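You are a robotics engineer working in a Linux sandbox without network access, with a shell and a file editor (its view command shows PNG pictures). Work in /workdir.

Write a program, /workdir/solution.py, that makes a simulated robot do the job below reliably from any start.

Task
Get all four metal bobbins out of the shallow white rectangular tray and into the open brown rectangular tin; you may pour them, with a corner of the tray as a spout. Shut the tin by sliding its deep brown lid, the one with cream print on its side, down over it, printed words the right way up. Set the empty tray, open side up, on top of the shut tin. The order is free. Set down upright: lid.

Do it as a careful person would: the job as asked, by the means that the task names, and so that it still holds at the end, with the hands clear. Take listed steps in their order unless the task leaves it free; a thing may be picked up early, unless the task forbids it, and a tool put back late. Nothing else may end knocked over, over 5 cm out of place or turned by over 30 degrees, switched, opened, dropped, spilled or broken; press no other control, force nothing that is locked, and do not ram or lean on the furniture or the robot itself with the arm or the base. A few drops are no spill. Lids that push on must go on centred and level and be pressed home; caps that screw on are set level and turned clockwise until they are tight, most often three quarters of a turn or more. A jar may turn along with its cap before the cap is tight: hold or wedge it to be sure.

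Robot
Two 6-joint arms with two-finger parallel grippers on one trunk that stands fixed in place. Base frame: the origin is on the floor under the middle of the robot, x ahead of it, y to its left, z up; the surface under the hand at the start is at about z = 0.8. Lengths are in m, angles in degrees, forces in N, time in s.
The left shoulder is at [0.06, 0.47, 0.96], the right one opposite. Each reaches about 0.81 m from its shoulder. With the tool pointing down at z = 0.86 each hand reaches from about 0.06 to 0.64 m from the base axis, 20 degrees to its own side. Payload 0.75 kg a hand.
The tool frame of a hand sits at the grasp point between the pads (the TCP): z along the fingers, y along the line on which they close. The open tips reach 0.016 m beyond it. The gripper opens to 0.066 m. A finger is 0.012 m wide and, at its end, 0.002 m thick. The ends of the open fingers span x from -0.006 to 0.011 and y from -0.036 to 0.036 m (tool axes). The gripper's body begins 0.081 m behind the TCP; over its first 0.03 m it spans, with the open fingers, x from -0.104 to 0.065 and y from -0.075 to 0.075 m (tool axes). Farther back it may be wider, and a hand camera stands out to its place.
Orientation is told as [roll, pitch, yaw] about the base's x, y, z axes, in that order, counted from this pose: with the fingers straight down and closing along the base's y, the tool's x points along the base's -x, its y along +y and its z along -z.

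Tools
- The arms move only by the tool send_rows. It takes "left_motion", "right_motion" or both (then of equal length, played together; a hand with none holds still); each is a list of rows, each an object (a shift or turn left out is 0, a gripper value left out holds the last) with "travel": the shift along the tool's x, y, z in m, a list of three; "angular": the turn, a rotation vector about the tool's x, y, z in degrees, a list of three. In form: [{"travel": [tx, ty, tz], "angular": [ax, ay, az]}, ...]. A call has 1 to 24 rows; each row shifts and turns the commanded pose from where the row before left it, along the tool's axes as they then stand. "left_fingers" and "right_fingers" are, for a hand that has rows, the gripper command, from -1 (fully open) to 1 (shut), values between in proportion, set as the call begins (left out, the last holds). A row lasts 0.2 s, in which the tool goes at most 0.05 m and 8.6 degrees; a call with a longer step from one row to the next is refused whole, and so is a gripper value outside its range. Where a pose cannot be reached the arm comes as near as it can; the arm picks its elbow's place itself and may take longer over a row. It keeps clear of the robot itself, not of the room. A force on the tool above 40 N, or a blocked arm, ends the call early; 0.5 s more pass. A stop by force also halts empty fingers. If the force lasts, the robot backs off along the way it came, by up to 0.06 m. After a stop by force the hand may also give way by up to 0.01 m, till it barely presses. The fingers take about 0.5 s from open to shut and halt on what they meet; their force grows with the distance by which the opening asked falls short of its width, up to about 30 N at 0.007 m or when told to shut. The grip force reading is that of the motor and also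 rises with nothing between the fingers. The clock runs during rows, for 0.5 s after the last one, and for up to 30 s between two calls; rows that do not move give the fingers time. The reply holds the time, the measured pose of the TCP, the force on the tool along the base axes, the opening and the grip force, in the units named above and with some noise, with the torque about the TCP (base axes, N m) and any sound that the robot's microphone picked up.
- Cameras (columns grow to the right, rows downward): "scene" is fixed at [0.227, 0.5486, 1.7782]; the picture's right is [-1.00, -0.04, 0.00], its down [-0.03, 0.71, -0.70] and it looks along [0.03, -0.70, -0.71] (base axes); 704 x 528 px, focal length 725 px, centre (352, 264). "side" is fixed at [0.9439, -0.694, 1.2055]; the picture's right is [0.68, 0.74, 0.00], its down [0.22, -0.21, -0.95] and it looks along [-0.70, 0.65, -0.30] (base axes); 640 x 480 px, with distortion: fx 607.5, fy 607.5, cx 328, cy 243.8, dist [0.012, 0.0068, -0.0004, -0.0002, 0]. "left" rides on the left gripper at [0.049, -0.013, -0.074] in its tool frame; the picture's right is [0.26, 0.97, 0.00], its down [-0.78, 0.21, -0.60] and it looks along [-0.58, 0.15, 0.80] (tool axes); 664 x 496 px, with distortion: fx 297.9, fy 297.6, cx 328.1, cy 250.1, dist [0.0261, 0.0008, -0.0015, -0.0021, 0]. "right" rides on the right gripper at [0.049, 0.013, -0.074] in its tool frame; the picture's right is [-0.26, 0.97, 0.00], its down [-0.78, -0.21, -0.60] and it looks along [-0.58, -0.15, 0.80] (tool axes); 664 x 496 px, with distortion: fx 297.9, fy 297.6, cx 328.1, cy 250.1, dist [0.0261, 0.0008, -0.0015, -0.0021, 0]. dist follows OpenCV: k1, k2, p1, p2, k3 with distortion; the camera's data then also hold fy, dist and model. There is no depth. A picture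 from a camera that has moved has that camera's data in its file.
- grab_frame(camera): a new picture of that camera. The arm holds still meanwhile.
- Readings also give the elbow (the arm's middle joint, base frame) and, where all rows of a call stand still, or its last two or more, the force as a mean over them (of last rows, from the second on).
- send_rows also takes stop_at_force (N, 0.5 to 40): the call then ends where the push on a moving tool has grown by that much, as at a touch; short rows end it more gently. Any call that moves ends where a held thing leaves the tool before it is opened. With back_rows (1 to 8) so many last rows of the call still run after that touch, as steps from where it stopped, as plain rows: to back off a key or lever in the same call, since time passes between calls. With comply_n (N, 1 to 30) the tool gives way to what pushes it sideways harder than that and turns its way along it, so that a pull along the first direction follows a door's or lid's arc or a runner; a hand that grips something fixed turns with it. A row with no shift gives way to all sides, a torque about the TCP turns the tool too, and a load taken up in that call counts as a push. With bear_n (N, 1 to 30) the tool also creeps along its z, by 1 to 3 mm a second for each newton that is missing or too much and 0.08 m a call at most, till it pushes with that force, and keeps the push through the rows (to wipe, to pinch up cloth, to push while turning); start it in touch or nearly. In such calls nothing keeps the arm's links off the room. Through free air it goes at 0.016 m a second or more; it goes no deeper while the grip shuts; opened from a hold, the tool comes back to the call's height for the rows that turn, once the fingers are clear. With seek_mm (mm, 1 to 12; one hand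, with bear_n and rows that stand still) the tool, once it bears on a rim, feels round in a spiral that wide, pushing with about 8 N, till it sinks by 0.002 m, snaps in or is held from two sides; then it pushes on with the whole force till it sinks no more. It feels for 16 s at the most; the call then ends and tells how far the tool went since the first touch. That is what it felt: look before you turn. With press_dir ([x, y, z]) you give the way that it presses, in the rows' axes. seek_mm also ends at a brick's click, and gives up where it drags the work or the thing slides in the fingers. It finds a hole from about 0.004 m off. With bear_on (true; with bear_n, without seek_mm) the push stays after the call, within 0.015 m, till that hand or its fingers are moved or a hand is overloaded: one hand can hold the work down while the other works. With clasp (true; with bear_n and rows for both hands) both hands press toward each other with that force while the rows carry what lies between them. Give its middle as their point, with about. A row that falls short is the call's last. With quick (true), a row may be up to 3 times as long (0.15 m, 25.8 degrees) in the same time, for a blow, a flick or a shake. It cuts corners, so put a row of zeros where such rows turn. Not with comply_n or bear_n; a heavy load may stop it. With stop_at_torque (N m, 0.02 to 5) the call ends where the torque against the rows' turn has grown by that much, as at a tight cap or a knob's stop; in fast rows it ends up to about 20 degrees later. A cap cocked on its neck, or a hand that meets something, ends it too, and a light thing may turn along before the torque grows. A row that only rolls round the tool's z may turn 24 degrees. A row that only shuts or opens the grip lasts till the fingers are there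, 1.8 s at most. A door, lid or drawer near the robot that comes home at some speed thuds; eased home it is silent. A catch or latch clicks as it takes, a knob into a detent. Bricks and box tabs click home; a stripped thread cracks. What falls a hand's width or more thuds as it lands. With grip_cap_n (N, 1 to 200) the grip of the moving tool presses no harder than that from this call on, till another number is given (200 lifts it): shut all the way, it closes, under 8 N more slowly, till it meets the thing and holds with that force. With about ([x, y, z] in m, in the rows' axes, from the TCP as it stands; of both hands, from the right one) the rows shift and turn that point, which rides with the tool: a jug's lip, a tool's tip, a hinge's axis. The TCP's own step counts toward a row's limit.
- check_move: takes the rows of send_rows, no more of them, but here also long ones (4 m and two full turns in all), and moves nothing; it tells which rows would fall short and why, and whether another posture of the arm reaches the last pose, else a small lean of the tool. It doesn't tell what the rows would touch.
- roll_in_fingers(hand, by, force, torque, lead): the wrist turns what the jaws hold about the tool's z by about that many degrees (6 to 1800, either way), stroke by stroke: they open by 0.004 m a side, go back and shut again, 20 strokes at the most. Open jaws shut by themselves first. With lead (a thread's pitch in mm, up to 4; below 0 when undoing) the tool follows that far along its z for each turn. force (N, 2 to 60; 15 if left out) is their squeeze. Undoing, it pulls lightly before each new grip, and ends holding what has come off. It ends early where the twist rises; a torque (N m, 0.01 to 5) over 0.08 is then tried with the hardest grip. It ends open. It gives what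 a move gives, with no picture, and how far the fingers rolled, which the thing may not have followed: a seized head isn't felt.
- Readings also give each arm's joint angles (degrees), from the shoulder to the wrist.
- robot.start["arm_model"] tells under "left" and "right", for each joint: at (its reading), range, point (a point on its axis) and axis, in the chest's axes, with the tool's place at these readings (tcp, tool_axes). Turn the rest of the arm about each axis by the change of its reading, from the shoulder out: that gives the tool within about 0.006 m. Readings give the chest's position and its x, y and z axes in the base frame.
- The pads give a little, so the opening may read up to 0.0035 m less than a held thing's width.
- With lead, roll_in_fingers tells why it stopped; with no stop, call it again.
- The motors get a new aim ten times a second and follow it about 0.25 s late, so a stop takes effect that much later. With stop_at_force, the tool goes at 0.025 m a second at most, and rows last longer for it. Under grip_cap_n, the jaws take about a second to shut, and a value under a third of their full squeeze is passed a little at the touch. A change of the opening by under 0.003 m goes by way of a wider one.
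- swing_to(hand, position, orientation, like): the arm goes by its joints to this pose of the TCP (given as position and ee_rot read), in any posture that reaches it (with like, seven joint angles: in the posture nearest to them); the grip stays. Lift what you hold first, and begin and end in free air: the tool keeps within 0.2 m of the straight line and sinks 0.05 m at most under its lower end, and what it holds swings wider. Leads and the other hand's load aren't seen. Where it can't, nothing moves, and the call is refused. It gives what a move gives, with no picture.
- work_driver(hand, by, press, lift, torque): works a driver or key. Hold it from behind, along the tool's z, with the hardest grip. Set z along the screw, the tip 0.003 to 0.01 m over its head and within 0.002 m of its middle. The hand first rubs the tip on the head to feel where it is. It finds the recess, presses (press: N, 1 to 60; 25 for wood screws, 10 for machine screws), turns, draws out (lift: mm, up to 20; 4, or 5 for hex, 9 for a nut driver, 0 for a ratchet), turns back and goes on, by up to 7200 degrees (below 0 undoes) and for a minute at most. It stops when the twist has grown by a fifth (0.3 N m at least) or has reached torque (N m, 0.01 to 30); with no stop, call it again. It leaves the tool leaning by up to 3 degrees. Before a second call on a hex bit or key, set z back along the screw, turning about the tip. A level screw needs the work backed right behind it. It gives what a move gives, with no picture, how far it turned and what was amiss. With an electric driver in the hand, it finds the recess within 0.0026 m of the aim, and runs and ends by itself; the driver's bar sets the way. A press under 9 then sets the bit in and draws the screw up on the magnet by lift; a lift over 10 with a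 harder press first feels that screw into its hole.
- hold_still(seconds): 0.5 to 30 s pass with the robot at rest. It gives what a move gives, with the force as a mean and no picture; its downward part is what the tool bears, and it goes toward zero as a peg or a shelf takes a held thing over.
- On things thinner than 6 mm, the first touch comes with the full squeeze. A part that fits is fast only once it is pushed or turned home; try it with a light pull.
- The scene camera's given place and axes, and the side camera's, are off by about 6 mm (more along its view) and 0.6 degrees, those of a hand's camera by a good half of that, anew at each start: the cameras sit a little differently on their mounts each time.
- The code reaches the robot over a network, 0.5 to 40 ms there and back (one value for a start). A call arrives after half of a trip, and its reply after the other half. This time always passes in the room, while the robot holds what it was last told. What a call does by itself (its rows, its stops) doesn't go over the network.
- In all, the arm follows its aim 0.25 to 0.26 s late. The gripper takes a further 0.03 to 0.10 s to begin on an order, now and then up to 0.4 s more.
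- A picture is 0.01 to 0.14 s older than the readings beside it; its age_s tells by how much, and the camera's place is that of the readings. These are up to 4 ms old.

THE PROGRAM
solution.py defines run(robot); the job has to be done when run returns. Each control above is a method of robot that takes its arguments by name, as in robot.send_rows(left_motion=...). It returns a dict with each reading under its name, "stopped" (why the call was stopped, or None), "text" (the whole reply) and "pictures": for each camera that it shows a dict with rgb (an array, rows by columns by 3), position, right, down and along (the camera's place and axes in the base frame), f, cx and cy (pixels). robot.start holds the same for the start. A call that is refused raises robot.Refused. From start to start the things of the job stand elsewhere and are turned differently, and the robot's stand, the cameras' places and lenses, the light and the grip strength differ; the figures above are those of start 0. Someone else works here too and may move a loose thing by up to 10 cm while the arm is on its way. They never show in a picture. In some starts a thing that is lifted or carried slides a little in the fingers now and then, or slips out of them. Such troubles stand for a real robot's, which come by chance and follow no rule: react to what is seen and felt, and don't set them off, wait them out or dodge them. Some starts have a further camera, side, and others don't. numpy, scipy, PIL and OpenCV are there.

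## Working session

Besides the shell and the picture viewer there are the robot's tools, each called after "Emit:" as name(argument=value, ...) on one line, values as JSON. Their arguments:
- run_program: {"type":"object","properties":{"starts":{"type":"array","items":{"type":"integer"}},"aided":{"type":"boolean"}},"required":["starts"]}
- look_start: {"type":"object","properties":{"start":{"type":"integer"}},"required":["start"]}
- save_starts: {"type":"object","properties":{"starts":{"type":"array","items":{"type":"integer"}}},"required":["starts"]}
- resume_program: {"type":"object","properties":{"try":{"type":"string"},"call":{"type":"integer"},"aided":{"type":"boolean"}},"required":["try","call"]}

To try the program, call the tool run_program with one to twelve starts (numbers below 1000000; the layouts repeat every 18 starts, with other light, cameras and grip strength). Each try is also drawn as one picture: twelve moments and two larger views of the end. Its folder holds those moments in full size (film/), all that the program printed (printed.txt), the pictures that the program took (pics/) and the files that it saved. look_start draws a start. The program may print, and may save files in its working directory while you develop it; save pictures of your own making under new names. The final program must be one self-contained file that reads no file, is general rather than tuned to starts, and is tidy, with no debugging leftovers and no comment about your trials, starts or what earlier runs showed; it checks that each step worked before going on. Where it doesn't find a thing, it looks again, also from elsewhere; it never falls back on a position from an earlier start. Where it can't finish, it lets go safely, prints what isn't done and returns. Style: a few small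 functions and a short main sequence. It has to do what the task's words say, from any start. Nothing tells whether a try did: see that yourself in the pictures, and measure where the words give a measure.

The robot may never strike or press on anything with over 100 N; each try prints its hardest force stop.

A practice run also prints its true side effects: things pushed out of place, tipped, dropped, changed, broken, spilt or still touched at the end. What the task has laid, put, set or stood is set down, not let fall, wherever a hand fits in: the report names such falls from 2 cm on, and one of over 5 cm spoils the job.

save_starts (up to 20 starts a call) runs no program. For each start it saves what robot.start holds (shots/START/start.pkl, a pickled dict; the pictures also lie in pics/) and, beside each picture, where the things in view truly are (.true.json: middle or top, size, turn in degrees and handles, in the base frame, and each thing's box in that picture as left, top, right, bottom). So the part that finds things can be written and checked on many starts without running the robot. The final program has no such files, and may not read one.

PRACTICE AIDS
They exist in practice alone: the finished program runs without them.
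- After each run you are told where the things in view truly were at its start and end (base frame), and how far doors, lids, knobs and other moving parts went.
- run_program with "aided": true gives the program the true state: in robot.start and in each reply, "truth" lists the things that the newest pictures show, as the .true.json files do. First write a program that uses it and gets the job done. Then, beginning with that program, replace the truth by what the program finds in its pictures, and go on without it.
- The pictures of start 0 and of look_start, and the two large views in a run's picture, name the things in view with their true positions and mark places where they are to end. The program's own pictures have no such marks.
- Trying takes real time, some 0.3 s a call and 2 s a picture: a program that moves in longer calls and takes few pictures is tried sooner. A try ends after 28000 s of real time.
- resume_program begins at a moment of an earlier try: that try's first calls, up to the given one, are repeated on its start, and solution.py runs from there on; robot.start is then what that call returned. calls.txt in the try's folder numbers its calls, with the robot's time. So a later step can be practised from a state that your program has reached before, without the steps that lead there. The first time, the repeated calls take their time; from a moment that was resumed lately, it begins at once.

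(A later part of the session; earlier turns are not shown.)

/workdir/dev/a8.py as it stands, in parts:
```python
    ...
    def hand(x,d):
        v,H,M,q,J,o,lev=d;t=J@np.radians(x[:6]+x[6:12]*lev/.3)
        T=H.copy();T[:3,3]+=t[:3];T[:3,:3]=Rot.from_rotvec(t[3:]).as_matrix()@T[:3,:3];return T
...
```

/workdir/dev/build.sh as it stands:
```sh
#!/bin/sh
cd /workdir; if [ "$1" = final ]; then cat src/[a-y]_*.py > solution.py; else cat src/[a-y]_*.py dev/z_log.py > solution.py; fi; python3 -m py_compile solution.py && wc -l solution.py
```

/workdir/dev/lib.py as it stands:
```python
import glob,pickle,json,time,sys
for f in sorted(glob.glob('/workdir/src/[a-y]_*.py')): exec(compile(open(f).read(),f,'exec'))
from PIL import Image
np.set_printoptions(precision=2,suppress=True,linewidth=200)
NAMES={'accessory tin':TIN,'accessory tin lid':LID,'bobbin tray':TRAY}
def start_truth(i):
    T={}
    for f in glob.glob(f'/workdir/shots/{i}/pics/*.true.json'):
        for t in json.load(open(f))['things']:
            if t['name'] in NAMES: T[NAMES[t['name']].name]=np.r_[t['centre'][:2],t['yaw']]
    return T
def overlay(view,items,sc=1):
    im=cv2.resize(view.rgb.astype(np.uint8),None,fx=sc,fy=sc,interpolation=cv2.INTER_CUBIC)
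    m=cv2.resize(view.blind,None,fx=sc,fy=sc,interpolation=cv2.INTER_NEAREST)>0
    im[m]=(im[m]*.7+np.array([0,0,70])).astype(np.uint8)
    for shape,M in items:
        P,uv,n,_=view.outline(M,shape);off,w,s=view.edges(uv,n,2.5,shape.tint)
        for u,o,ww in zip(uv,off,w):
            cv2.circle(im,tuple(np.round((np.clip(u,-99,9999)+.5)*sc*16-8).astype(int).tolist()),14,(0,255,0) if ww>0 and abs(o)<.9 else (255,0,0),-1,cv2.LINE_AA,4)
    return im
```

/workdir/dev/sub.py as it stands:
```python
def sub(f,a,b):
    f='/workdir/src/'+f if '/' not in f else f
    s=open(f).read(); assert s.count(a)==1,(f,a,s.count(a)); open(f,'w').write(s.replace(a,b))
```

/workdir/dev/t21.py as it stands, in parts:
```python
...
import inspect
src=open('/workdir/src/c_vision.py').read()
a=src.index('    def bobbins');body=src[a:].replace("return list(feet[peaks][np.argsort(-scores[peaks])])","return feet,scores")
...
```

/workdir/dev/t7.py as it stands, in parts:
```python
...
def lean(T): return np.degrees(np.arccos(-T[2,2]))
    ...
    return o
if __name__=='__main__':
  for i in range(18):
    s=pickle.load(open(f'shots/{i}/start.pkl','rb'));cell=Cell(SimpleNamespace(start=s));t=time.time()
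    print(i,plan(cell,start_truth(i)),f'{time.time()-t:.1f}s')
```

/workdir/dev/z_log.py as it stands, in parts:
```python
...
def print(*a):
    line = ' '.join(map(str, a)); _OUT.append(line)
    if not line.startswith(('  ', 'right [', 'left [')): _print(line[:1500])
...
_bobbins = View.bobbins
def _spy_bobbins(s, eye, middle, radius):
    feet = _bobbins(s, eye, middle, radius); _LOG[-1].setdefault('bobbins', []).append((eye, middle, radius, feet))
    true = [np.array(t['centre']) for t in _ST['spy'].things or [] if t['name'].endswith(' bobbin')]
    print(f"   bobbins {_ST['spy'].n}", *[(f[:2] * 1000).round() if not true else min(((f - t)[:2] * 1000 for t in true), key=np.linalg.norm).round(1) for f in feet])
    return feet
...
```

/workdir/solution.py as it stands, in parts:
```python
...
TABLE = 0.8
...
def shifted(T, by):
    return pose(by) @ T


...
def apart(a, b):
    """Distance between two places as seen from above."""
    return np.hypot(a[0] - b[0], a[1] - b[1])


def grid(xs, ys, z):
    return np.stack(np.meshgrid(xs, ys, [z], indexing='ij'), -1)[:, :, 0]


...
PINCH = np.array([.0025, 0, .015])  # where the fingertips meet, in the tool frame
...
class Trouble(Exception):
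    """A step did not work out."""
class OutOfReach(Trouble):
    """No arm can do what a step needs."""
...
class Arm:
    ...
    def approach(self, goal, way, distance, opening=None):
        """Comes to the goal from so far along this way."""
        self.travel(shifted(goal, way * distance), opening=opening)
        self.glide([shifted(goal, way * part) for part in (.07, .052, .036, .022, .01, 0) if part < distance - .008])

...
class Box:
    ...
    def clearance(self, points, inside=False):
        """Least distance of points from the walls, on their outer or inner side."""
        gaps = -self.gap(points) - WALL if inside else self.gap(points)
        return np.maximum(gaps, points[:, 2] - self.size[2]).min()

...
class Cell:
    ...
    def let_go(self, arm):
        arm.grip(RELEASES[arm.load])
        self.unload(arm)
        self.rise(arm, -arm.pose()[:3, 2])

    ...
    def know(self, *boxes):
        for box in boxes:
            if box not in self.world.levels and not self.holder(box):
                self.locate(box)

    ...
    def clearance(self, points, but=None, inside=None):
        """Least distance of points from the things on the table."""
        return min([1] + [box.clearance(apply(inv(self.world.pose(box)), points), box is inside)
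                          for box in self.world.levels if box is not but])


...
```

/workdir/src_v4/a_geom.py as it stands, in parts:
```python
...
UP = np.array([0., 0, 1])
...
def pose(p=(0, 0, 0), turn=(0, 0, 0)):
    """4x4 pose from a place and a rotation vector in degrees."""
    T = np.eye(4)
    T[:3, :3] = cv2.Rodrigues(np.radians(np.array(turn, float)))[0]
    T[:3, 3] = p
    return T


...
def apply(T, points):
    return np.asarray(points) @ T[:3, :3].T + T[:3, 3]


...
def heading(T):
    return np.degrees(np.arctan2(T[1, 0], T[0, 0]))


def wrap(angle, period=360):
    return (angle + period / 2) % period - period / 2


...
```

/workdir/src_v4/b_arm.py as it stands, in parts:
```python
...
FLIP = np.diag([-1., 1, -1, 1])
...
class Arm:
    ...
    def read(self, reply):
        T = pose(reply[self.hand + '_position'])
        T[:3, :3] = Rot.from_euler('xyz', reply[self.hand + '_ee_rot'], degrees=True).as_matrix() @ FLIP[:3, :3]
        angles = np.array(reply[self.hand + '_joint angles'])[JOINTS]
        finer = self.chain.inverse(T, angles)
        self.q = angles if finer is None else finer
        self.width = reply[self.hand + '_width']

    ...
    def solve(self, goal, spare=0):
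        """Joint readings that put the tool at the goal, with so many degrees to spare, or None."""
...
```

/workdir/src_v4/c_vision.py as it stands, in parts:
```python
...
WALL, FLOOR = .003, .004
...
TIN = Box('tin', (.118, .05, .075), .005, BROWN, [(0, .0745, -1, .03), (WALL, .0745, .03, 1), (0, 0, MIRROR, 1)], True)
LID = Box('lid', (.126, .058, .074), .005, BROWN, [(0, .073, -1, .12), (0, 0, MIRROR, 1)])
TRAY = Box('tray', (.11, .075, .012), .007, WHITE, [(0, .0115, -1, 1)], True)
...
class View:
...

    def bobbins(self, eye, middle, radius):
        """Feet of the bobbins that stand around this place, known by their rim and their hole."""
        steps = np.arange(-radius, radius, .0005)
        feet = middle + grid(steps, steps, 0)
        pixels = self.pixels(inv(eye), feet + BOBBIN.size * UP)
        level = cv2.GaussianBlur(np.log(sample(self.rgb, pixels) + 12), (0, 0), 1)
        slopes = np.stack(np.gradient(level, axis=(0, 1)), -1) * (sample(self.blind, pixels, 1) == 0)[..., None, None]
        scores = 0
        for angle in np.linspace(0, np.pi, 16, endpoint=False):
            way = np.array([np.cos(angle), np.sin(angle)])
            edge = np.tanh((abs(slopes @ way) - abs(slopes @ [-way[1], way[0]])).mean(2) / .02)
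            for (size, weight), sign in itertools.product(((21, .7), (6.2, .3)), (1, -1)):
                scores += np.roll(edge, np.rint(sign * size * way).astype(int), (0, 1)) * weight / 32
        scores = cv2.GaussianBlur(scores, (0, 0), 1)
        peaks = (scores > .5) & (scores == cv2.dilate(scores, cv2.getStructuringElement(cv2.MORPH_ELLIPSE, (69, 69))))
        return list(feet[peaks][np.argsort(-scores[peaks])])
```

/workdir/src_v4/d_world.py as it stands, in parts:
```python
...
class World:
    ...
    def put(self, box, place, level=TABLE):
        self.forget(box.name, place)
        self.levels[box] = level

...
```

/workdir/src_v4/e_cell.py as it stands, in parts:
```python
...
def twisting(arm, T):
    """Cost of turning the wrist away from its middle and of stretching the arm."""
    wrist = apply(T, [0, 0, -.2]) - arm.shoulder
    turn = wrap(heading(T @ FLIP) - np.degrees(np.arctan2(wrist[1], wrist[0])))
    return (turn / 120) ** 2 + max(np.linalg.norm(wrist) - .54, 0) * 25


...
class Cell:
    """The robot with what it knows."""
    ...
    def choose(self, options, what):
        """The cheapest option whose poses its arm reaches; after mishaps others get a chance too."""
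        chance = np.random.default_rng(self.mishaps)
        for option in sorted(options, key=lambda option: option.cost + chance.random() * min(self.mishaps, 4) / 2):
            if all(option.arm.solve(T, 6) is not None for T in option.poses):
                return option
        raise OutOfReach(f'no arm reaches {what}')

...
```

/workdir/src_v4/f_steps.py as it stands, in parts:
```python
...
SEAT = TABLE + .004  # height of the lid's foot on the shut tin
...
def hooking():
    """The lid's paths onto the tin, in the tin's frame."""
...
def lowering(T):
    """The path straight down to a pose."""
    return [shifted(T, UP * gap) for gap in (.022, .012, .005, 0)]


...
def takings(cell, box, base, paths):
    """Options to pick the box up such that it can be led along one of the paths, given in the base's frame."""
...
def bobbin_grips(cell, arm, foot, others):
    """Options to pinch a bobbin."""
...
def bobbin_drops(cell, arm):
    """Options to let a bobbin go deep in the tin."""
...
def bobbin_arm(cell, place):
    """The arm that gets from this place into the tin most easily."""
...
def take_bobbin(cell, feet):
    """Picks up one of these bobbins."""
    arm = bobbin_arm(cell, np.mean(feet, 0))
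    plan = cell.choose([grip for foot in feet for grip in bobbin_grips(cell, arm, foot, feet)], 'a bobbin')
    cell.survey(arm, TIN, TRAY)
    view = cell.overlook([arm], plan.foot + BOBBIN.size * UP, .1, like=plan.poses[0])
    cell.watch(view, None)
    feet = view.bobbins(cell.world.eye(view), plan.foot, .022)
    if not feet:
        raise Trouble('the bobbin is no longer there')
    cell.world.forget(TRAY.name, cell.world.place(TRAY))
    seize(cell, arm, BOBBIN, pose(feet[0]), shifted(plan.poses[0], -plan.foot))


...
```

```bash
cd /workdir; cat > dev/t22.py <<'E'
exec(open('/workdir/dev/t7.py').read().split("if __name__")[0])
def elb(p): return round(min(p.arm.solve(T)[2] for T in p.poses)), round(p.arm.solve(p.poses[4] if len(p.poses)>4 else p.poses[0])[2])
def plan(cell,T):
    W=cell.world;W.levels={};o=''
    for b in (TIN,LID,TRAY): W.put(b,T[b.name])
    feet=[apply(W.pose(TRAY),(a*.025,b*.017,FLOOR)) for a in(1,-1) for b in(1,-1)]
    arm=bobbin_arm(cell,np.mean(feet,0));d=cell.choose(bobbin_drops(cell,arm),'drop');o+=f'{arm.hand[0]} drop {d.cost:.1f} lean {lean(d.poses[0]):.0f} e{elb(d)} '
    g=[cell.choose(bobbin_grips(cell,arm,f,feet),'bobbin') for f in feet]
    o+=str([(round(lean(p.poses[0])),elb(p)[1]) for p in g])
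    p=cell.choose(takings(cell,LID,TIN,list(hooking())),'lid');o+=f' | lid {p.arm.hand[0]} {p.cost:.1f} lean {lean(p.grip):.0f} e{elb(p)}'
    W.put(LID,T['tin'],SEAT);del W.levels[TIN]
    p=cell.choose(takings(cell,TRAY,LID,[lowering(pose(LID.size*UP,(0,0,f))) for f in(0,180)]),'tray');o+=f' | tray {p.arm.hand[0]} {p.cost:.1f} lean {lean(p.grip):.0f} e{elb(p)}'
    return o
if len(sys.argv)>1:
    def twisting(arm, T):
        wrist = apply(T, [0, 0, -.2]) - arm.shoulder
        turn = wrap(heading(T @ FLIP) - np.degrees(np.arctan2(wrist[1], wrist[0])))
        return (turn / 120) ** 2 + (max(np.linalg.norm(wrist) - float(sys.argv[1]), 0) / float(sys.argv[2]))**2
for i in range(18):
    s=pickle.load(open(f'shots/{i}/start.pkl','rb'));cell=Cell(SimpleNamespace(start=s))
    print(i,plan(cell,start_truth(i)))
E
export OMP_NUM_THREADS=1; python3 dev/t22.py > /tmp/a.txt & python3 dev/t22.py .52 .035 > /tmp/b.txt; wait; cat /tmp/a.txt; echo; cat /tmp/b.txt
```

```text
0 r drop -2.8 lean 0 e(107, 113) [(0, 84), (0, 91), (0, 72), (0, 79)] | lid r 0.4 lean 0 e(104, 116) | tray r 0.2 lean 0 e(82, 117)
1 l drop -0.9 lean 10 e(56, 59) [(0, 104), (0, 109), (0, 114), (0, 119)] | lid r 0.6 lean 0 e(44, 55) | tray l 1.3 lean 0 e(53, 59)
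2 l drop -2.7 lean 0 e(69, 77) [(0, 101), (0, 108), (0, 108), (0, 115)] | lid r 1.8 lean 10 e(52, 57) | tray l 0.2 lean 0 e(77, 81)
3 l drop -1.2 lean 10 e(60, 62) [(0, 100), (0, 107), (0, 108), (0, 115)] | lid r 3.5 lean 30 e(43, 59) | tray l 1.3 lean 0 e(57, 62)
4 l drop 1.6 lean 20 e(43, 43) [(0, 69), (0, 77), (0, 82), (0, 89)] | lid r 1.6 lean 0 e(36, 44) | tray r 2.9 lean 20 e(41, 71)
5 l drop -2.1 lean 0 e(40, 52) [(0, 94), (0, 101), (0, 103), (0, 110)] | lid r 1.7 lean 0 e(47, 53) | tray l 1.4 lean 0 e(58, 63)
6 r drop -2.6 lean 0 e(94, 101) [(0, 49), (0, 57), (20, 57), (20, 46)] | lid r 0.0 lean 0 e(69, 97) | tray r 0.9 lean 0 e(35, 94)
7 l drop -0.7 lean 10 e(52, 55) [(0, 88), (0, 94), (0, 100), (0, 105)] | lid r 2.5 lean 10 e(39, 46) | tray l 2.4 lean 10 e(56, 61)
8 l drop -2.0 lean 0 e(34, 48) [(20, 106), (10, 102), (0, 96), (0, 103)] | lid r 3.2 lean 20 e(50, 55) | tray l 0.9 lean 0 e(63, 68)
9 l drop 1.1 lean 20 e(57, 57) [(0, 91), (0, 97), (0, 100), (0, 106)] | lid r 2.3 lean 10 e(36, 43) | tray l 2.8 lean 20 e(62, 67)
10 r drop -3.1 lean 0 e(88, 95) [(0, 54), (0, 65), (10, 50), (10, 61)] | lid r 0.8 lean 0 e(91, 95) | tray r 0.9 lean 0 e(60, 89)
11 r drop -2.7 lean 0 e(121, 129) [(0, 65), (0, 73), (10, 61), (0, 56)] | lid r 0.4 lean 0 e(89, 126) | tray r 0.1 lean 0 e(62, 123)
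12 r drop -3.1 lean 0 e(64, 72) [(0, 55), (0, 61), (20, 60), (10, 48)] | lid r 0.9 lean 0 e(65, 69) | tray r 0.8 lean 0 e(61, 70)
13 r drop -3.0 lean 0 e(73, 81) [(0, 56), (0, 67), (10, 53), (0, 49)] | lid r 0.3 lean 0 e(72, 76) | tray r 0.5 lean 0 e(55, 83)
14 l drop -3.1 lean 0 e(62, 70) [(0, 107), (0, 112), (0, 117), (0, 122)] | lid r 0.1 lean 0 e(60, 65) | tray l 0.7 lean 0 e(67, 72)
15 r drop -3.1 lean 0 e(87, 94) [(0, 60), (0, 69), (10, 54), (0, 49)] | lid r 0.8 lean 0 e(87, 91) | tray r 0.7 lean 0 e(66, 86)
16 l drop -1.0 lean 10 e(47, 50) [(0, 64), (0, 73), (0, 77), (0, 85)] | lid r 1.2 lean 0 e(37, 75) | tray l 2.6 lean 0 e(42, 50)
17 r drop -2.9 lean 0 e(88, 95) [(0, 48), (0, 56), (20, 56), (20, 55)] | lid r 0.3 lean 0 e(87, 97) | tray r 1.1 lean 0 e(34, 100)

0 r drop -2.8 lean 0 e(107, 113) [(0, 84), (0, 91), (0, 72), (0, 79)] | lid r 0.4 lean 0 e(104, 116) | tray r 0.2 lean 0 e(82, 117)
1 l drop -0.4 lean 10 e(56, 59) [(0, 104), (0, 109), (0, 114), (0, 119)] | lid r 1.1 lean 10 e(63, 71) | tray l 2.0 lean 10 e(65, 69)
2 l drop -2.7 lean 0 e(69, 77) [(0, 101), (0, 108), (0, 108), (0, 115)] | lid r 2.4 lean 20 e(65, 72) | tray l 0.2 lean 0 e(77, 81)
3 l drop -0.8 lean 10 e(60, 62) [(0, 100), (0, 107), (0, 108), (0, 115)] | lid r 4.2 lean 30 e(53, 58) | tray l 2.0 lean 10 e(63, 68)
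4 r drop -0.2 lean 10 e(58, 61) [(20, 48), (20, 50), (40, 54), (40, 46)] | lid r 2.2 lean 10 e(58, 62) | tray r 3.5 lean 30 e(59, 83)
5 l drop -0.9 lean 0 e(40, 52) [(0, 94), (0, 101), (0, 103), (0, 110)] | lid r 2.8 lean 0 e(47, 53) | tray l 2.1 lean 10 e(60, 65)
6 r drop -2.6 lean 0 e(94, 101) [(10, 58), (0, 57), (20, 57), (20, 55)] | lid r 0.0 lean 0 e(69, 97) | tray r 1.3 lean 10 e(57, 104)
7 l drop 0.2 lean 10 e(53, 56) [(0, 88), (0, 94), (0, 100), (0, 105)] | lid r 3.0 lean 20 e(60, 64) | tray l 2.9 lean 20 e(70, 74)
8 l drop -0.7 lean 10 e(62, 65) [(20, 106), (10, 102), (0, 96), (0, 103)] | lid r 3.9 lean 30 e(63, 71) | tray l 1.3 lean 0 e(63, 68)
9 l drop 1.9 lean 20 e(57, 57) [(0, 91), (0, 97), (0, 100), (0, 106)] | lid r 3.3 lean 20 e(57, 61) | tray l 3.3 lean 20 e(62, 67)
10 r drop -3.1 lean 0 e(88, 95) [(10, 66), (0, 65), (20, 68), (10, 61)] | lid r 0.8 lean 0 e(91, 95) | tray r 1.0 lean 0 e(60, 89)
11 r drop -2.7 lean 0 e(121, 129) [(0, 65), (0, 73), (10, 61), (10, 68)] | lid r 0.4 lean 0 e(89, 126) | tray r 0.1 lean 0 e(62, 123)
12 r drop -3.1 lean 0 e(64, 72) [(0, 55), (0, 61), (20, 60), (10, 48)] | lid r 1.0 lean 0 e(65, 69) | tray r 1.0 lean 0 e(61, 70)
13 r drop -3.0 lean 0 e(73, 81) [(10, 68), (0, 67), (20, 71), (10, 63)] | lid r 0.3 lean 0 e(72, 76) | tray r 0.8 lean 0 e(55, 83)
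14 l drop -3.0 lean 0 e(62, 70) [(0, 107), (0, 112), (0, 117), (0, 122)] | lid r 0.4 lean 0 e(60, 65) | tray l 0.7 lean 0 e(67, 72)
15 r drop -3.1 lean 0 e(87, 94) [(0, 60), (0, 69), (20, 71), (10, 63)] | lid r 0.8 lean 0 e(87, 91) | tray r 0.7 lean 0 e(66, 86)
16 l drop 0.4 lean 10 e(47, 50) [(0, 64), (0, 73), (0, 77), (0, 85)] | lid r 2.2 lean 0 e(37, 75) | tray l 3.0 lean 20 e(67, 71)
17 r drop -2.9 lean 0 e(88, 95) [(10, 57), (0, 56), (20, 56), (20, 55)] | lid r 0.3 lean 0 e(87, 97) | tray r 1.5 lean 0 e(56, 106)
```

```bash
cd /workdir; cat > /tmp/e.py <<'E'
exec(open('/workdir/dev/sub.py').read())
sub('e_cell.py',"return (turn / 120) ** 2 + max(np.linalg.norm(wrist) - .54, 0) * 25","return (turn / 120) ** 2 + (max(np.linalg.norm(wrist) - .53, 0) / .035) ** 2")
sub('c_vision.py',"def bobbins(self, eye, middle, radius):","def bobbins(self, eye, middle, radius, least=.5):")
sub('c_vision.py',"""        peaks = (scores > .5) & (scores == cv2.dilate(scores, cv2.getStructuringElement(cv2.MORPH_ELLIPSE, (69, 69))))
""","""        peaks = (scores > least) & (scores == cv2.dilate(scores, cv2.getStructuringElement(cv2.MORPH_ELLIPSE, (69, 69))))
""")
sub('f_steps.py',"plan.foot, .022)","plan.foot, .022, .4)")
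E
python3 /tmp/e.py; sed -i 's/def _spy_bobbins(s, eye, middle, radius):/def _spy_bobbins(s, eye, middle, radius, *a):/; s/feet = _bobbins(s, eye, middle, radius);/feet = _bobbins(s, eye, middle, radius, *a);/' dev/z_log.py; OMP_NUM_THREADS=1 python3 dev/t22.py; cat dev/sab1.py
```

```text
0 r drop -2.8 lean 0 e(107, 113) [(0, 84), (0, 91), (0, 72), (0, 79)] | lid r 0.4 lean 0 e(104, 116) | tray r 0.2 lean 0 e(82, 117)
1 l drop -0.8 lean 10 e(56, 59) [(0, 104), (0, 109), (0, 114), (0, 119)] | lid r 0.9 lean 0 e(44, 55) | tray l 1.6 lean 0 e(53, 59)
2 l drop -2.7 lean 0 e(69, 77) [(0, 101), (0, 108), (0, 108), (0, 115)] | lid r 2.0 lean 10 e(52, 57) | tray l 0.2 lean 0 e(77, 81)
3 l drop -1.2 lean 10 e(60, 62) [(0, 100), (0, 107), (0, 108), (0, 115)] | lid r 3.7 lean 30 e(43, 59) | tray l 1.5 lean 0 e(57, 62)
4 l drop 2.8 lean 20 e(43, 43) [(0, 69), (0, 77), (0, 82), (0, 89)] | lid r 1.8 lean 10 e(58, 62) | tray r 3.3 lean 30 e(59, 83)
5 l drop -1.6 lean 0 e(40, 52) [(0, 94), (0, 101), (0, 103), (0, 110)] | lid r 2.1 lean 0 e(47, 53) | tray l 1.5 lean 0 e(58, 63)
6 r drop -2.6 lean 0 e(94, 101) [(0, 50), (0, 57), (20, 57), (20, 55)] | lid r 0.0 lean 0 e(69, 97) | tray r 1.1 lean 10 e(57, 104)
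7 l drop -0.4 lean 10 e(53, 56) [(0, 88), (0, 94), (0, 100), (0, 105)] | lid r 2.8 lean 20 e(60, 64) | tray l 2.5 lean 10 e(56, 61)
8 l drop -1.2 lean 0 e(34, 48) [(20, 106), (10, 102), (0, 96), (0, 103)] | lid r 3.5 lean 20 e(50, 55) | tray l 1.0 lean 0 e(63, 68)
9 l drop 1.3 lean 20 e(57, 57) [(0, 91), (0, 97), (0, 100), (0, 106)] | lid r 2.6 lean 20 e(57, 61) | tray l 2.9 lean 20 e(62, 67)
10 r drop -3.1 lean 0 e(88, 95) [(0, 54), (0, 65), (20, 68), (10, 61)] | lid r 0.8 lean 0 e(91, 95) | tray r 0.9 lean 0 e(60, 89)
11 r drop -2.7 lean 0 e(121, 129) [(0, 65), (0, 73), (10, 61), (0, 56)] | lid r 0.4 lean 0 e(89, 126) | tray r 0.1 lean 0 e(62, 123)
12 r drop -3.1 lean 0 e(64, 72) [(0, 55), (0, 61), (20, 60), (10, 48)] | lid r 0.9 lean 0 e(65, 69) | tray r 0.8 lean 0 e(61, 70)
13 r drop -3.0 lean 0 e(73, 81) [(0, 56), (0, 67), (20, 71), (10, 63)] | lid r 0.3 lean 0 e(72, 76) | tray r 0.5 lean 0 e(55, 83)
14 l drop -3.1 lean 0 e(62, 70) [(0, 107), (0, 112), (0, 117), (0, 122)] | lid r 0.2 lean 0 e(60, 65) | tray l 0.7 lean 0 e(67, 72)
15 r drop -3.1 lean 0 e(87, 94) [(0, 60), (0, 69), (10, 54), (10, 63)] | lid r 0.8 lean 0 e(87, 91) | tray r 0.7 lean 0 e(66, 86)
16 l drop -0.4 lean 10 e(47, 50) [(0, 64), (0, 73), (0, 77), (0, 85)] | lid r 1.6 lean 0 e(37, 75) | tray l 2.9 lean 20 e(67, 71)
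17 r drop -2.9 lean 0 e(88, 95) [(0, 48), (0, 56), (20, 56), (20, 55)] | lid r 0.3 lean 0 e(87, 97) | tray r 1.2 lean 0 e(56, 106)


def _truth(cell, name):
    cell.look_over()
    return [t for t in _ST['spy'].things or [] if t['name'].endswith(name)]
def _drop(cell, arm, goal, part):
    """opens the fingers on the way to goal"""
    q = arm.need(goal); mid = arm.aim + (q - arm.aim) * part; thing = arm.load
    arm.send(mid, .025); T = arm.pose() @ arm.held
    cell.unload(arm)
    if part < 1: arm.send(q, .025, OPEN)
    else: arm.grip(OPEN)
    cell.robot.hold_still(seconds=2)
    print('DROP', thing.name, 'from', T[:3, 3].round(3).tolist(), 'part', round(part, 2)); return T
def _view_pose(cell, arm, box, like, h):
    T = shifted(like, cell.top(box) - apply(like, in_sight(arm, h)))
    return T if arm.solve(T) is not None else shifted(T, -.06 * arm.outward(T[:3, 3]))
def _sab(robot):
    cell = Cell(robot); rng = np.random.default_rng(int(abs(robot.start['left_position'][0]) * 1e4)); cell.know(LID, TIN); seen = []
    for k in range(4):
        try:
            feet = find_bobbins(cell)
            if not feet: break
            take_bobbin(cell, feet); arm = cell.holder(BOBBIN)
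            T = _drop(cell, arm, _view_pose(cell, arm, TIN, cell.choose(bobbin_drops(cell, arm), '').poses[0], .095), [.75, .55, .35, .05][k] + rng.random() * .15)
            B = _truth(cell, ' bobbin'); print('  ->', [(t['centre'], t['tilt']) for t in B]); _print('  ->', [(t['centre'], t['tilt']) for t in B])
            for t in B:
                c = np.array(t['centre'])
                if c[2] > .7 and TIN.gap(apply(inv(cell.world.pose(TIN)), c)) > 0 and (c[2] > .811 or TRAY.gap(apply(inv(cell.world.pose(TRAY)), c)) > 0) and all(apart(c, o) > .01 for o in seen):
                    seen.append(c)
                    for h, turn, off in ((.17, 0, .05), (.1, 70, 0)):
                        with contextlib.suppress(OutOfReach): cell.overlook(cell.arms, c + rng.normal(size=3) * [off, off, 0], h, turn); _LOG[-1]['stray'] = c
        except Trouble as e: print(e); recover(cell)
    for box, base, paths in ((TRAY, TIN, [lowering(pose(LID.size * UP, (0, 0, flip))) for flip in (0, 180)]), (LID, TIN, list(hooking()))):
        for part in (1, .2 + rng.random() * .6, .2 + rng.random() * .6):
            try:
                arm = take(cell, box, base, paths); plan = cell.choose(placings(arm, arm.held, cell.world.pose(base), paths), '')
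                like = pinching(cell.top(base), heading(plan.poses[1] @ FLIP))
                _drop(cell, arm, _view_pose(cell, arm, base, like, .125), part)
                B = _truth(cell, _N[box.name]); _print('  ->', [(t['centre'], t['tilt']) for t in B])
                if B and B[0]['tilt'] > 5: break
            except Trouble as e: print(e); recover(cell)
_run = _sab
```

```bash
cd /workdir; cat > dev/sab2.py <<'E'


_K = dict(drop=0, far={}, stack=0)
_drop_bobbin = drop_bobbin
def drop_bobbin(cell, arm):
    _K['drop'] += 1
    if _K['drop'] == 2:
        w = cell.world; a, b = w.pose(TRAY)[:3, 3], w.pose(TIN)[:3, 3]
        P = [p for p in grid(np.arange(.3, .44, .01), np.arange(-.3, .3, .01), TABLE).reshape(-1, 3) if cell.clearance(p[None]) > .03]
        p = min(P, key=lambda p: apart(p, (a + b) / 2))
        T = shifted(arm.pose(), p + .012 * UP - apply(arm.pose(), PINCH))
        arm.approach(T, UP, .1); cell.let_go(arm); raise Trouble('SAB bobbin on table')
    _drop_bobbin(cell, arm)
def _far(step, n):
    def f(cell):
        k = _K['far'][step] = _K['far'].get(step, 0) + 1
        if k <= n:
            cell.know(LID, TIN) if step.__name__ == 'fill_tin' else None
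            raise OutOfReach('SAB far')
        step(cell)
    f.__name__ = step.__name__
    return f
_pick = lambda robot: int(abs(robot.start['left_position'][0]) * 1e4) % 2
_lowering = lowering
def lowering(T):
    if abs(T[2, 3] - LID.size[2]) < 1e-6:
        _K['stack'] += 1
        if _K['stack'] <= 2: T = T @ pose((0, .021, 0))
    return _lowering(T)
_run0 = _run
def _run(robot):
    global fill_tin, shut_tin, stack_tray
    if _pick(robot): fill_tin = _far(fill_tin, 2)
    else: shut_tin = _far(shut_tin, 1); stack_tray = _far(stack_tray, 1)
    _run0(robot)
E
sh dev/build.sh; cat dev/sab2.py >> solution.py; python3 -m py_compile solution.py
```

```text
1303 solution.py
```

Emit:
run_program(starts=[162,165,166,168,171,172], aided=true)

```text
start 162: the program ran to its end; ended at 1590 s after 791 calls; force stops 0; side effects: spares tin was pushed out of place; picture: runs/017_start162/film.png
truly, at the start (base frame, m): full bobbin middle [0.363, -0.077, 0.809], turned -90.0 degrees; accessory tin middle [0.324, -0.233, 0.837], turned -105.0 degrees; empty bobbin middle [0.363, -0.127, 0.809], turned -90.0 degrees; empty bobbin middle [0.397, -0.127, 0.809], turned -90.0 degrees; full bobbin middle [0.397, -0.077, 0.809], turned -90.0 degrees; accessory tin lid middle [0.358, -0.46, 0.837], turned -109.0 degrees; bobbin tray middle [0.38, -0.102, 0.806], turned -90.0 degrees; folding knee lever arm middle [0.701, 0.578, 0.851], turned to -0.0 degrees (shut 0.0, open 80.0); hand wheel middle [0.81, 0.534, 1.037], turned to 0.0 degrees (shut 0.0, open 360.0); repair ticket middle [0.734, 0.365, 0.801]; knee lever middle [0.556, 0.578, 0.657], turned to -0.0 degrees (shut 0.0, open 12.0); leather panel middle [0.57, -0.4, 0.801], turned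 -87.0 degrees
truly, at the end (base frame, m): accessory tin middle [0.305, -0.002, 0.852], turned -91.0 degrees; full bobbin middle [0.334, 0.007, 0.809], turned -121.0 degrees; accessory tin lid middle [0.358, -0.46, 0.837], turned -109.0 degrees; bobbin tray middle [0.305, -0.005, 0.806], turned -120.0 degrees; leather panel middle [0.57, -0.4, 0.801], turned -87.0 degrees; leather wax tin middle [0.56, -0.55, 0.811], turned -90.0 degrees; sponge middle [0.57, -0.68, 0.816]
truly, parts that move: folding knee lever arm turns from 0 (shut) to 80 (open) degrees: -0 at the start, -0 to -0 on the way, -0 at the end; hand wheel turns from 0 (shut) to 360 (open) degrees: 0 at the start, 0 to 0 on the way, 0 at the end; knee lever turns from 0 (shut) to 12 (open) degrees: -0 at the start, -0 to -0 on the way, -0 at the end
SAB far
SAB far
the tray is not to be found
the tray is not to be found
the tray is not to be found
the tray is not to be found
the tray is not to be found
the tray is not to be found
the tray is not to be found
the tray is not to be found
the tray is not to be found
the tray is not to be found
not done: 4 of the bobbins were not seen into the tin
not done: fill the tin
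not done: shut the tin
not done: stack the tray
real 2340 cpu 404 calls 791

start 165: the program ran to its end; ended at 1541 s after 783 calls; force stops 0; side effects: spares tin was pushed out of place; picture: runs/017_start165/film.png
truly, at the start (base frame, m): full bobbin middle [0.363, 0.26, 0.809], turned -90.0 degrees; accessory tin middle [0.441, 0.055, 0.837], turned 59.0 degrees; empty bobbin middle [0.363, 0.21, 0.809], turned -90.0 degrees; empty bobbin middle [0.397, 0.21, 0.809], turned -90.0 degrees; full bobbin middle [0.397, 0.26, 0.809], turned -90.0 degrees; accessory tin lid middle [0.382, -0.185, 0.837], turned -98.0 degrees; bobbin tray middle [0.38, 0.235, 0.806], turned -90.0 degrees; leather strap middle [0.58, 0.36, 0.801], turned -86.0 degrees; leather strap middle [0.575, 0.3, 0.801], turned -95.0 degrees; leather tab middle [0.56, 0.24, 0.801], turned -83.0 degrees; heavy thread spool middle [0.67, 0.2, 0.822], turned -90.0 degrees
truly, at the end (base frame, m): full bobbin middle [0.277, 0.019, 0.809], turned -93.0 degrees; accessory tin middle [0.295, -0.006, 0.852], turned 90.0 degrees; empty bobbin middle [0.275, -0.031, 0.809], turned -91.0 degrees; empty bobbin middle [0.309, -0.032, 0.809], turned -91.0 degrees; full bobbin middle [0.31, 0.019, 0.809], turned -90.0 degrees; accessory tin lid middle [0.382, -0.185, 0.837], turned -98.0 degrees; bobbin tray middle [0.293, -0.006, 0.806], turned -91.0 degrees; leather wax tin middle [0.56, -0.45, 0.811], turned -90.0 degrees; leather panel middle [0.57, -0.3, 0.801], turned -87.0 degrees; sponge middle [0.57, -0.58, 0.816]; leather strap middle [0.58, 0.36, 0.801], turned -86.0 degrees; leather strap middle [0.575, 0.3, 0.801], turned -95.0 degrees; leather tab middle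 [0.56, 0.24, 0.801], turned -83.0 degrees
SAB far
SAB far
the tray is not to be found
the tray is not to be found
the tray is not to be found
the tray is not to be found
the tray is not to be found
the tray is not to be found
the tray is not to be found
the tray is not to be found
the tray is not to be found
the tray is not to be found
not done: 4 of the bobbins were not seen into the tin
not done: fill the tin
not done: shut the tin
not done: stack the tray
real 2384 cpu 408 calls 783

start 166: the program ran to its end; ended at 1533 s after 781 calls; force stops 0; side effects: spares tin was pushed out of place; picture: runs/017_start166/film.png
truly, at the start (base frame, m): full bobbin middle [0.363, 0.117, 0.809], turned -90.0 degrees; accessory tin middle [0.432, -0.048, 0.837], turned -150.0 degrees; empty bobbin middle [0.363, 0.067, 0.809], turned -90.0 degrees; empty bobbin middle [0.397, 0.067, 0.809], turned -90.0 degrees; full bobbin middle [0.397, 0.117, 0.809], turned -90.0 degrees; accessory tin lid middle [0.414, -0.22, 0.837], turned 129.0 degrees; bobbin tray middle [0.38, 0.092, 0.806], turned -90.0 degrees; leather panel middle [0.57, -0.25, 0.801], turned -87.0 degrees; leather tab middle [0.56, 0.097, 0.801], turned -83.0 degrees; leather strap middle [0.575, 0.157, 0.801], turned -95.0 degrees; leather wax tin middle [0.56, -0.4, 0.811], turned -90.0 degrees; leather strap middle [0.58, 0.217, 0.801], turned -86.0 degrees
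truly, at the end (base frame, m): full bobbin middle [0.283, 0.06, 0.809], turned -90.0 degrees; accessory tin middle [0.3, 0.006, 0.852], turned -90.0 degrees; empty bobbin middle [0.318, 0.011, 0.809], turned -90.0 degrees; full bobbin middle [0.316, 0.06, 0.809], turned -92.0 degrees; accessory tin lid middle [0.414, -0.22, 0.837], turned 129.0 degrees; bobbin tray middle [0.301, 0.036, 0.806], turned -90.0 degrees; leather wax tin middle [0.56, -0.4, 0.811], turned -90.0 degrees; sponge middle [0.57, -0.53, 0.816]; leather panel middle [0.57, -0.25, 0.801], turned -87.0 degrees; leather strap middle [0.58, 0.217, 0.801], turned -86.0 degrees
SAB far
SAB far
the tray is not to be found
the tray is not to be found
the tray is not to be found
the tray is not to be found
the tray is not to be found
the tray is not to be found
the tray is not to be found
the tray is not to be found
the tray is not to be found
the tray is not to be found
not done: 4 of the bobbins were not seen into the tin
not done: fill the tin
not done: shut the tin
not done: stack the tray
real 2348 cpu 401 calls 781

start 168: the program ran to its end; ended at 1576 s after 795 calls; force stops 0; side effects: spares tin was pushed out of place; picture: runs/017_start168/film.png
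truly, at the start (base frame, m): full bobbin middle [0.285, 0.085, 0.809], turned -90.0 degrees; accessory tin middle [0.412, -0.218, 0.837], turned 43.0 degrees; empty bobbin middle [0.285, 0.035, 0.809], turned -90.0 degrees; empty bobbin middle [0.319, 0.035, 0.809], turned -90.0 degrees; full bobbin middle [0.319, 0.085, 0.809], turned -90.0 degrees; accessory tin lid middle [0.343, -0.411, 0.837], turned 17.0 degrees; bobbin tray middle [0.302, 0.06, 0.806], turned -90.0 degrees; leather tab middle [0.482, 0.065, 0.801], turned -83.0 degrees; leather strap middle [0.497, 0.125, 0.801], turned -95.0 degrees; leather strap middle [0.502, 0.185, 0.801], turned -86.0 degrees; heavy thread spool middle [0.592, 0.025, 0.822], turned -90.0 degrees; leather panel middle [0.57, -0.4, 0.801], turned -87.0 degrees
truly, at the end (base frame, m): accessory tin middle [0.298, 0.002, 0.852], turned 91.0 degrees; empty bobbin middle [0.322, -0.015, 0.809], turned -60.0 degrees; accessory tin lid middle [0.343, -0.411, 0.837], turned 17.0 degrees; bobbin tray middle [0.297, 0.0, 0.806], turned -60.0 degrees; leather panel middle [0.57, -0.4, 0.801], turned -87.0 degrees; leather wax tin middle [0.56, -0.55, 0.811], turned -90.0 degrees; leather strap middle [0.502, 0.185, 0.801], turned -86.0 degrees
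truly, parts that move: knee lever turns from 0 (shut) to 12 (open) degrees: -0 at the start, -0 to -0 on the way, -0 at the end
SAB far
SAB far
the tray is not to be found
the tray is not to be found
the tray is not to be found
the tray is not to be found
the tray is not to be found
the tray is not to be found
the tray is not to be found
the tray is not to be found
the tray is not to be found
the tray is not to be found
not done: 4 of the bobbins were not seen into the tin
not done: fill the tin
not done: shut the tin
not done: stack the tray
real 2426 cpu 415 calls 795

start 171: the program ran to its end; ended at 492 s after 342 calls; force stops 0; side effects: none; picture: runs/017_start171/film.png
truly, at the start (base frame, m): full bobbin middle [0.363, 0.206, 0.809], turned -90.0 degrees; accessory tin middle [0.433, -0.012, 0.837], turned -171.0 degrees; empty bobbin middle [0.363, 0.156, 0.809], turned -90.0 degrees; empty bobbin middle [0.397, 0.156, 0.809], turned -90.0 degrees; full bobbin middle [0.397, 0.206, 0.809], turned -90.0 degrees; accessory tin lid middle [0.398, -0.2, 0.837], turned -147.0 degrees; bobbin tray middle [0.38, 0.181, 0.806], turned -90.0 degrees; leather tab middle [0.56, 0.186, 0.801], turned -83.0 degrees; leather strap middle [0.575, 0.246, 0.801], turned -95.0 degrees; leather strap middle [0.58, 0.306, 0.801], turned -86.0 degrees; heavy thread spool middle [0.67, 0.146, 0.822], turned -90.0 degrees
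truly, at the end (base frame, m): accessory tin lid middle [0.429, -0.008, 0.842], turned -168.0 degrees; bobbin tray middle [0.428, -0.01, 0.885], turned -172.0 degrees; leather panel middle [0.57, -0.4, 0.801], turned -87.0 degrees; leather wax tin middle [0.56, -0.55, 0.811], turned -90.0 degrees; leather strap middle [0.58, 0.306, 0.801], turned -86.0 degrees; leather strap middle [0.575, 0.246, 0.801], turned -95.0 degrees; leather tab middle [0.56, 0.186, 0.801], turned -83.0 degrees
truly, parts that move: knee lever turns from 0 (shut) to 12 (open) degrees: -0 at the start, -0 to -0 on the way, -0 at the end
SAB bobbin on table
SAB far
SAB far
stopped in row 3 (left hand): the held thing left the tool; the commanded pose is now the measured one
real 737 cpu 85 calls 342

start 172: the program ran to its end; ended at 1312 s after 655 calls; force stops 3, the hardest at 40 N; side effects: spares tin was pushed out of place; picture: runs/017_start172/film.png
truly, at the start (base frame, m): full bobbin middle [0.413, -0.017, 0.809], turned -90.0 degrees; accessory tin middle [0.37, -0.166, 0.837], turned 148.0 degrees; empty bobbin middle [0.413, -0.067, 0.809], turned -90.0 degrees; empty bobbin middle [0.447, -0.067, 0.809], turned -90.0 degrees; full bobbin middle [0.447, -0.017, 0.809], turned -90.0 degrees; accessory tin lid middle [0.355, -0.31, 0.837], turned -8.0 degrees; bobbin tray middle [0.43, -0.042, 0.806], turned -90.0 degrees; leather panel middle [0.62, -0.35, 0.801], turned -87.0 degrees; leather tab middle [0.61, -0.037, 0.801], turned -83.0 degrees; leather strap middle [0.625, 0.023, 0.801], turned -95.0 degrees; leather strap middle [0.63, 0.083, 0.801], turned -86.0 degrees
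truly, at the end (base frame, m): accessory tin middle [0.302, 0.007, 0.852], turned -90.0 degrees; empty bobbin middle [0.318, -0.018, 0.809], turned -91.0 degrees; full bobbin middle [0.322, 0.032, 0.809], turned -92.0 degrees; accessory tin lid middle [0.355, -0.31, 0.837], turned -8.0 degrees; bobbin tray middle [0.305, 0.008, 0.806], turned -91.0 degrees; leather wax tin middle [0.61, -0.5, 0.811], turned -90.0 degrees; leather panel middle [0.62, -0.35, 0.801], turned -87.0 degrees
SAB far
SAB far
the tray is not to be found
stopped in row 5 (right hand): the force on the tool passed its limit at 40 N (the readings are from after the stop); the commanded pose is now the measured one
stopped in row 5 (right hand): the force on the tool passed its limit at 40 N (the readings are from after the stop); the commanded pose is now the measured one
the tray is not to be found
the tray is not to be found
the tray is not to be found
the tray is not to be found
the tray is not to be found
stopped in row 5 (right hand): the force on the tool passed its limit at 40 N (the readings are from after the stop); the commanded pose is now the measured one
the tray is not to be found
not done: 4 of the bobbins were not seen into the tin
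not done: fill the tin
not done: shut the tin
not done: stack the tray
real 1912 cpu 340 calls 655
```

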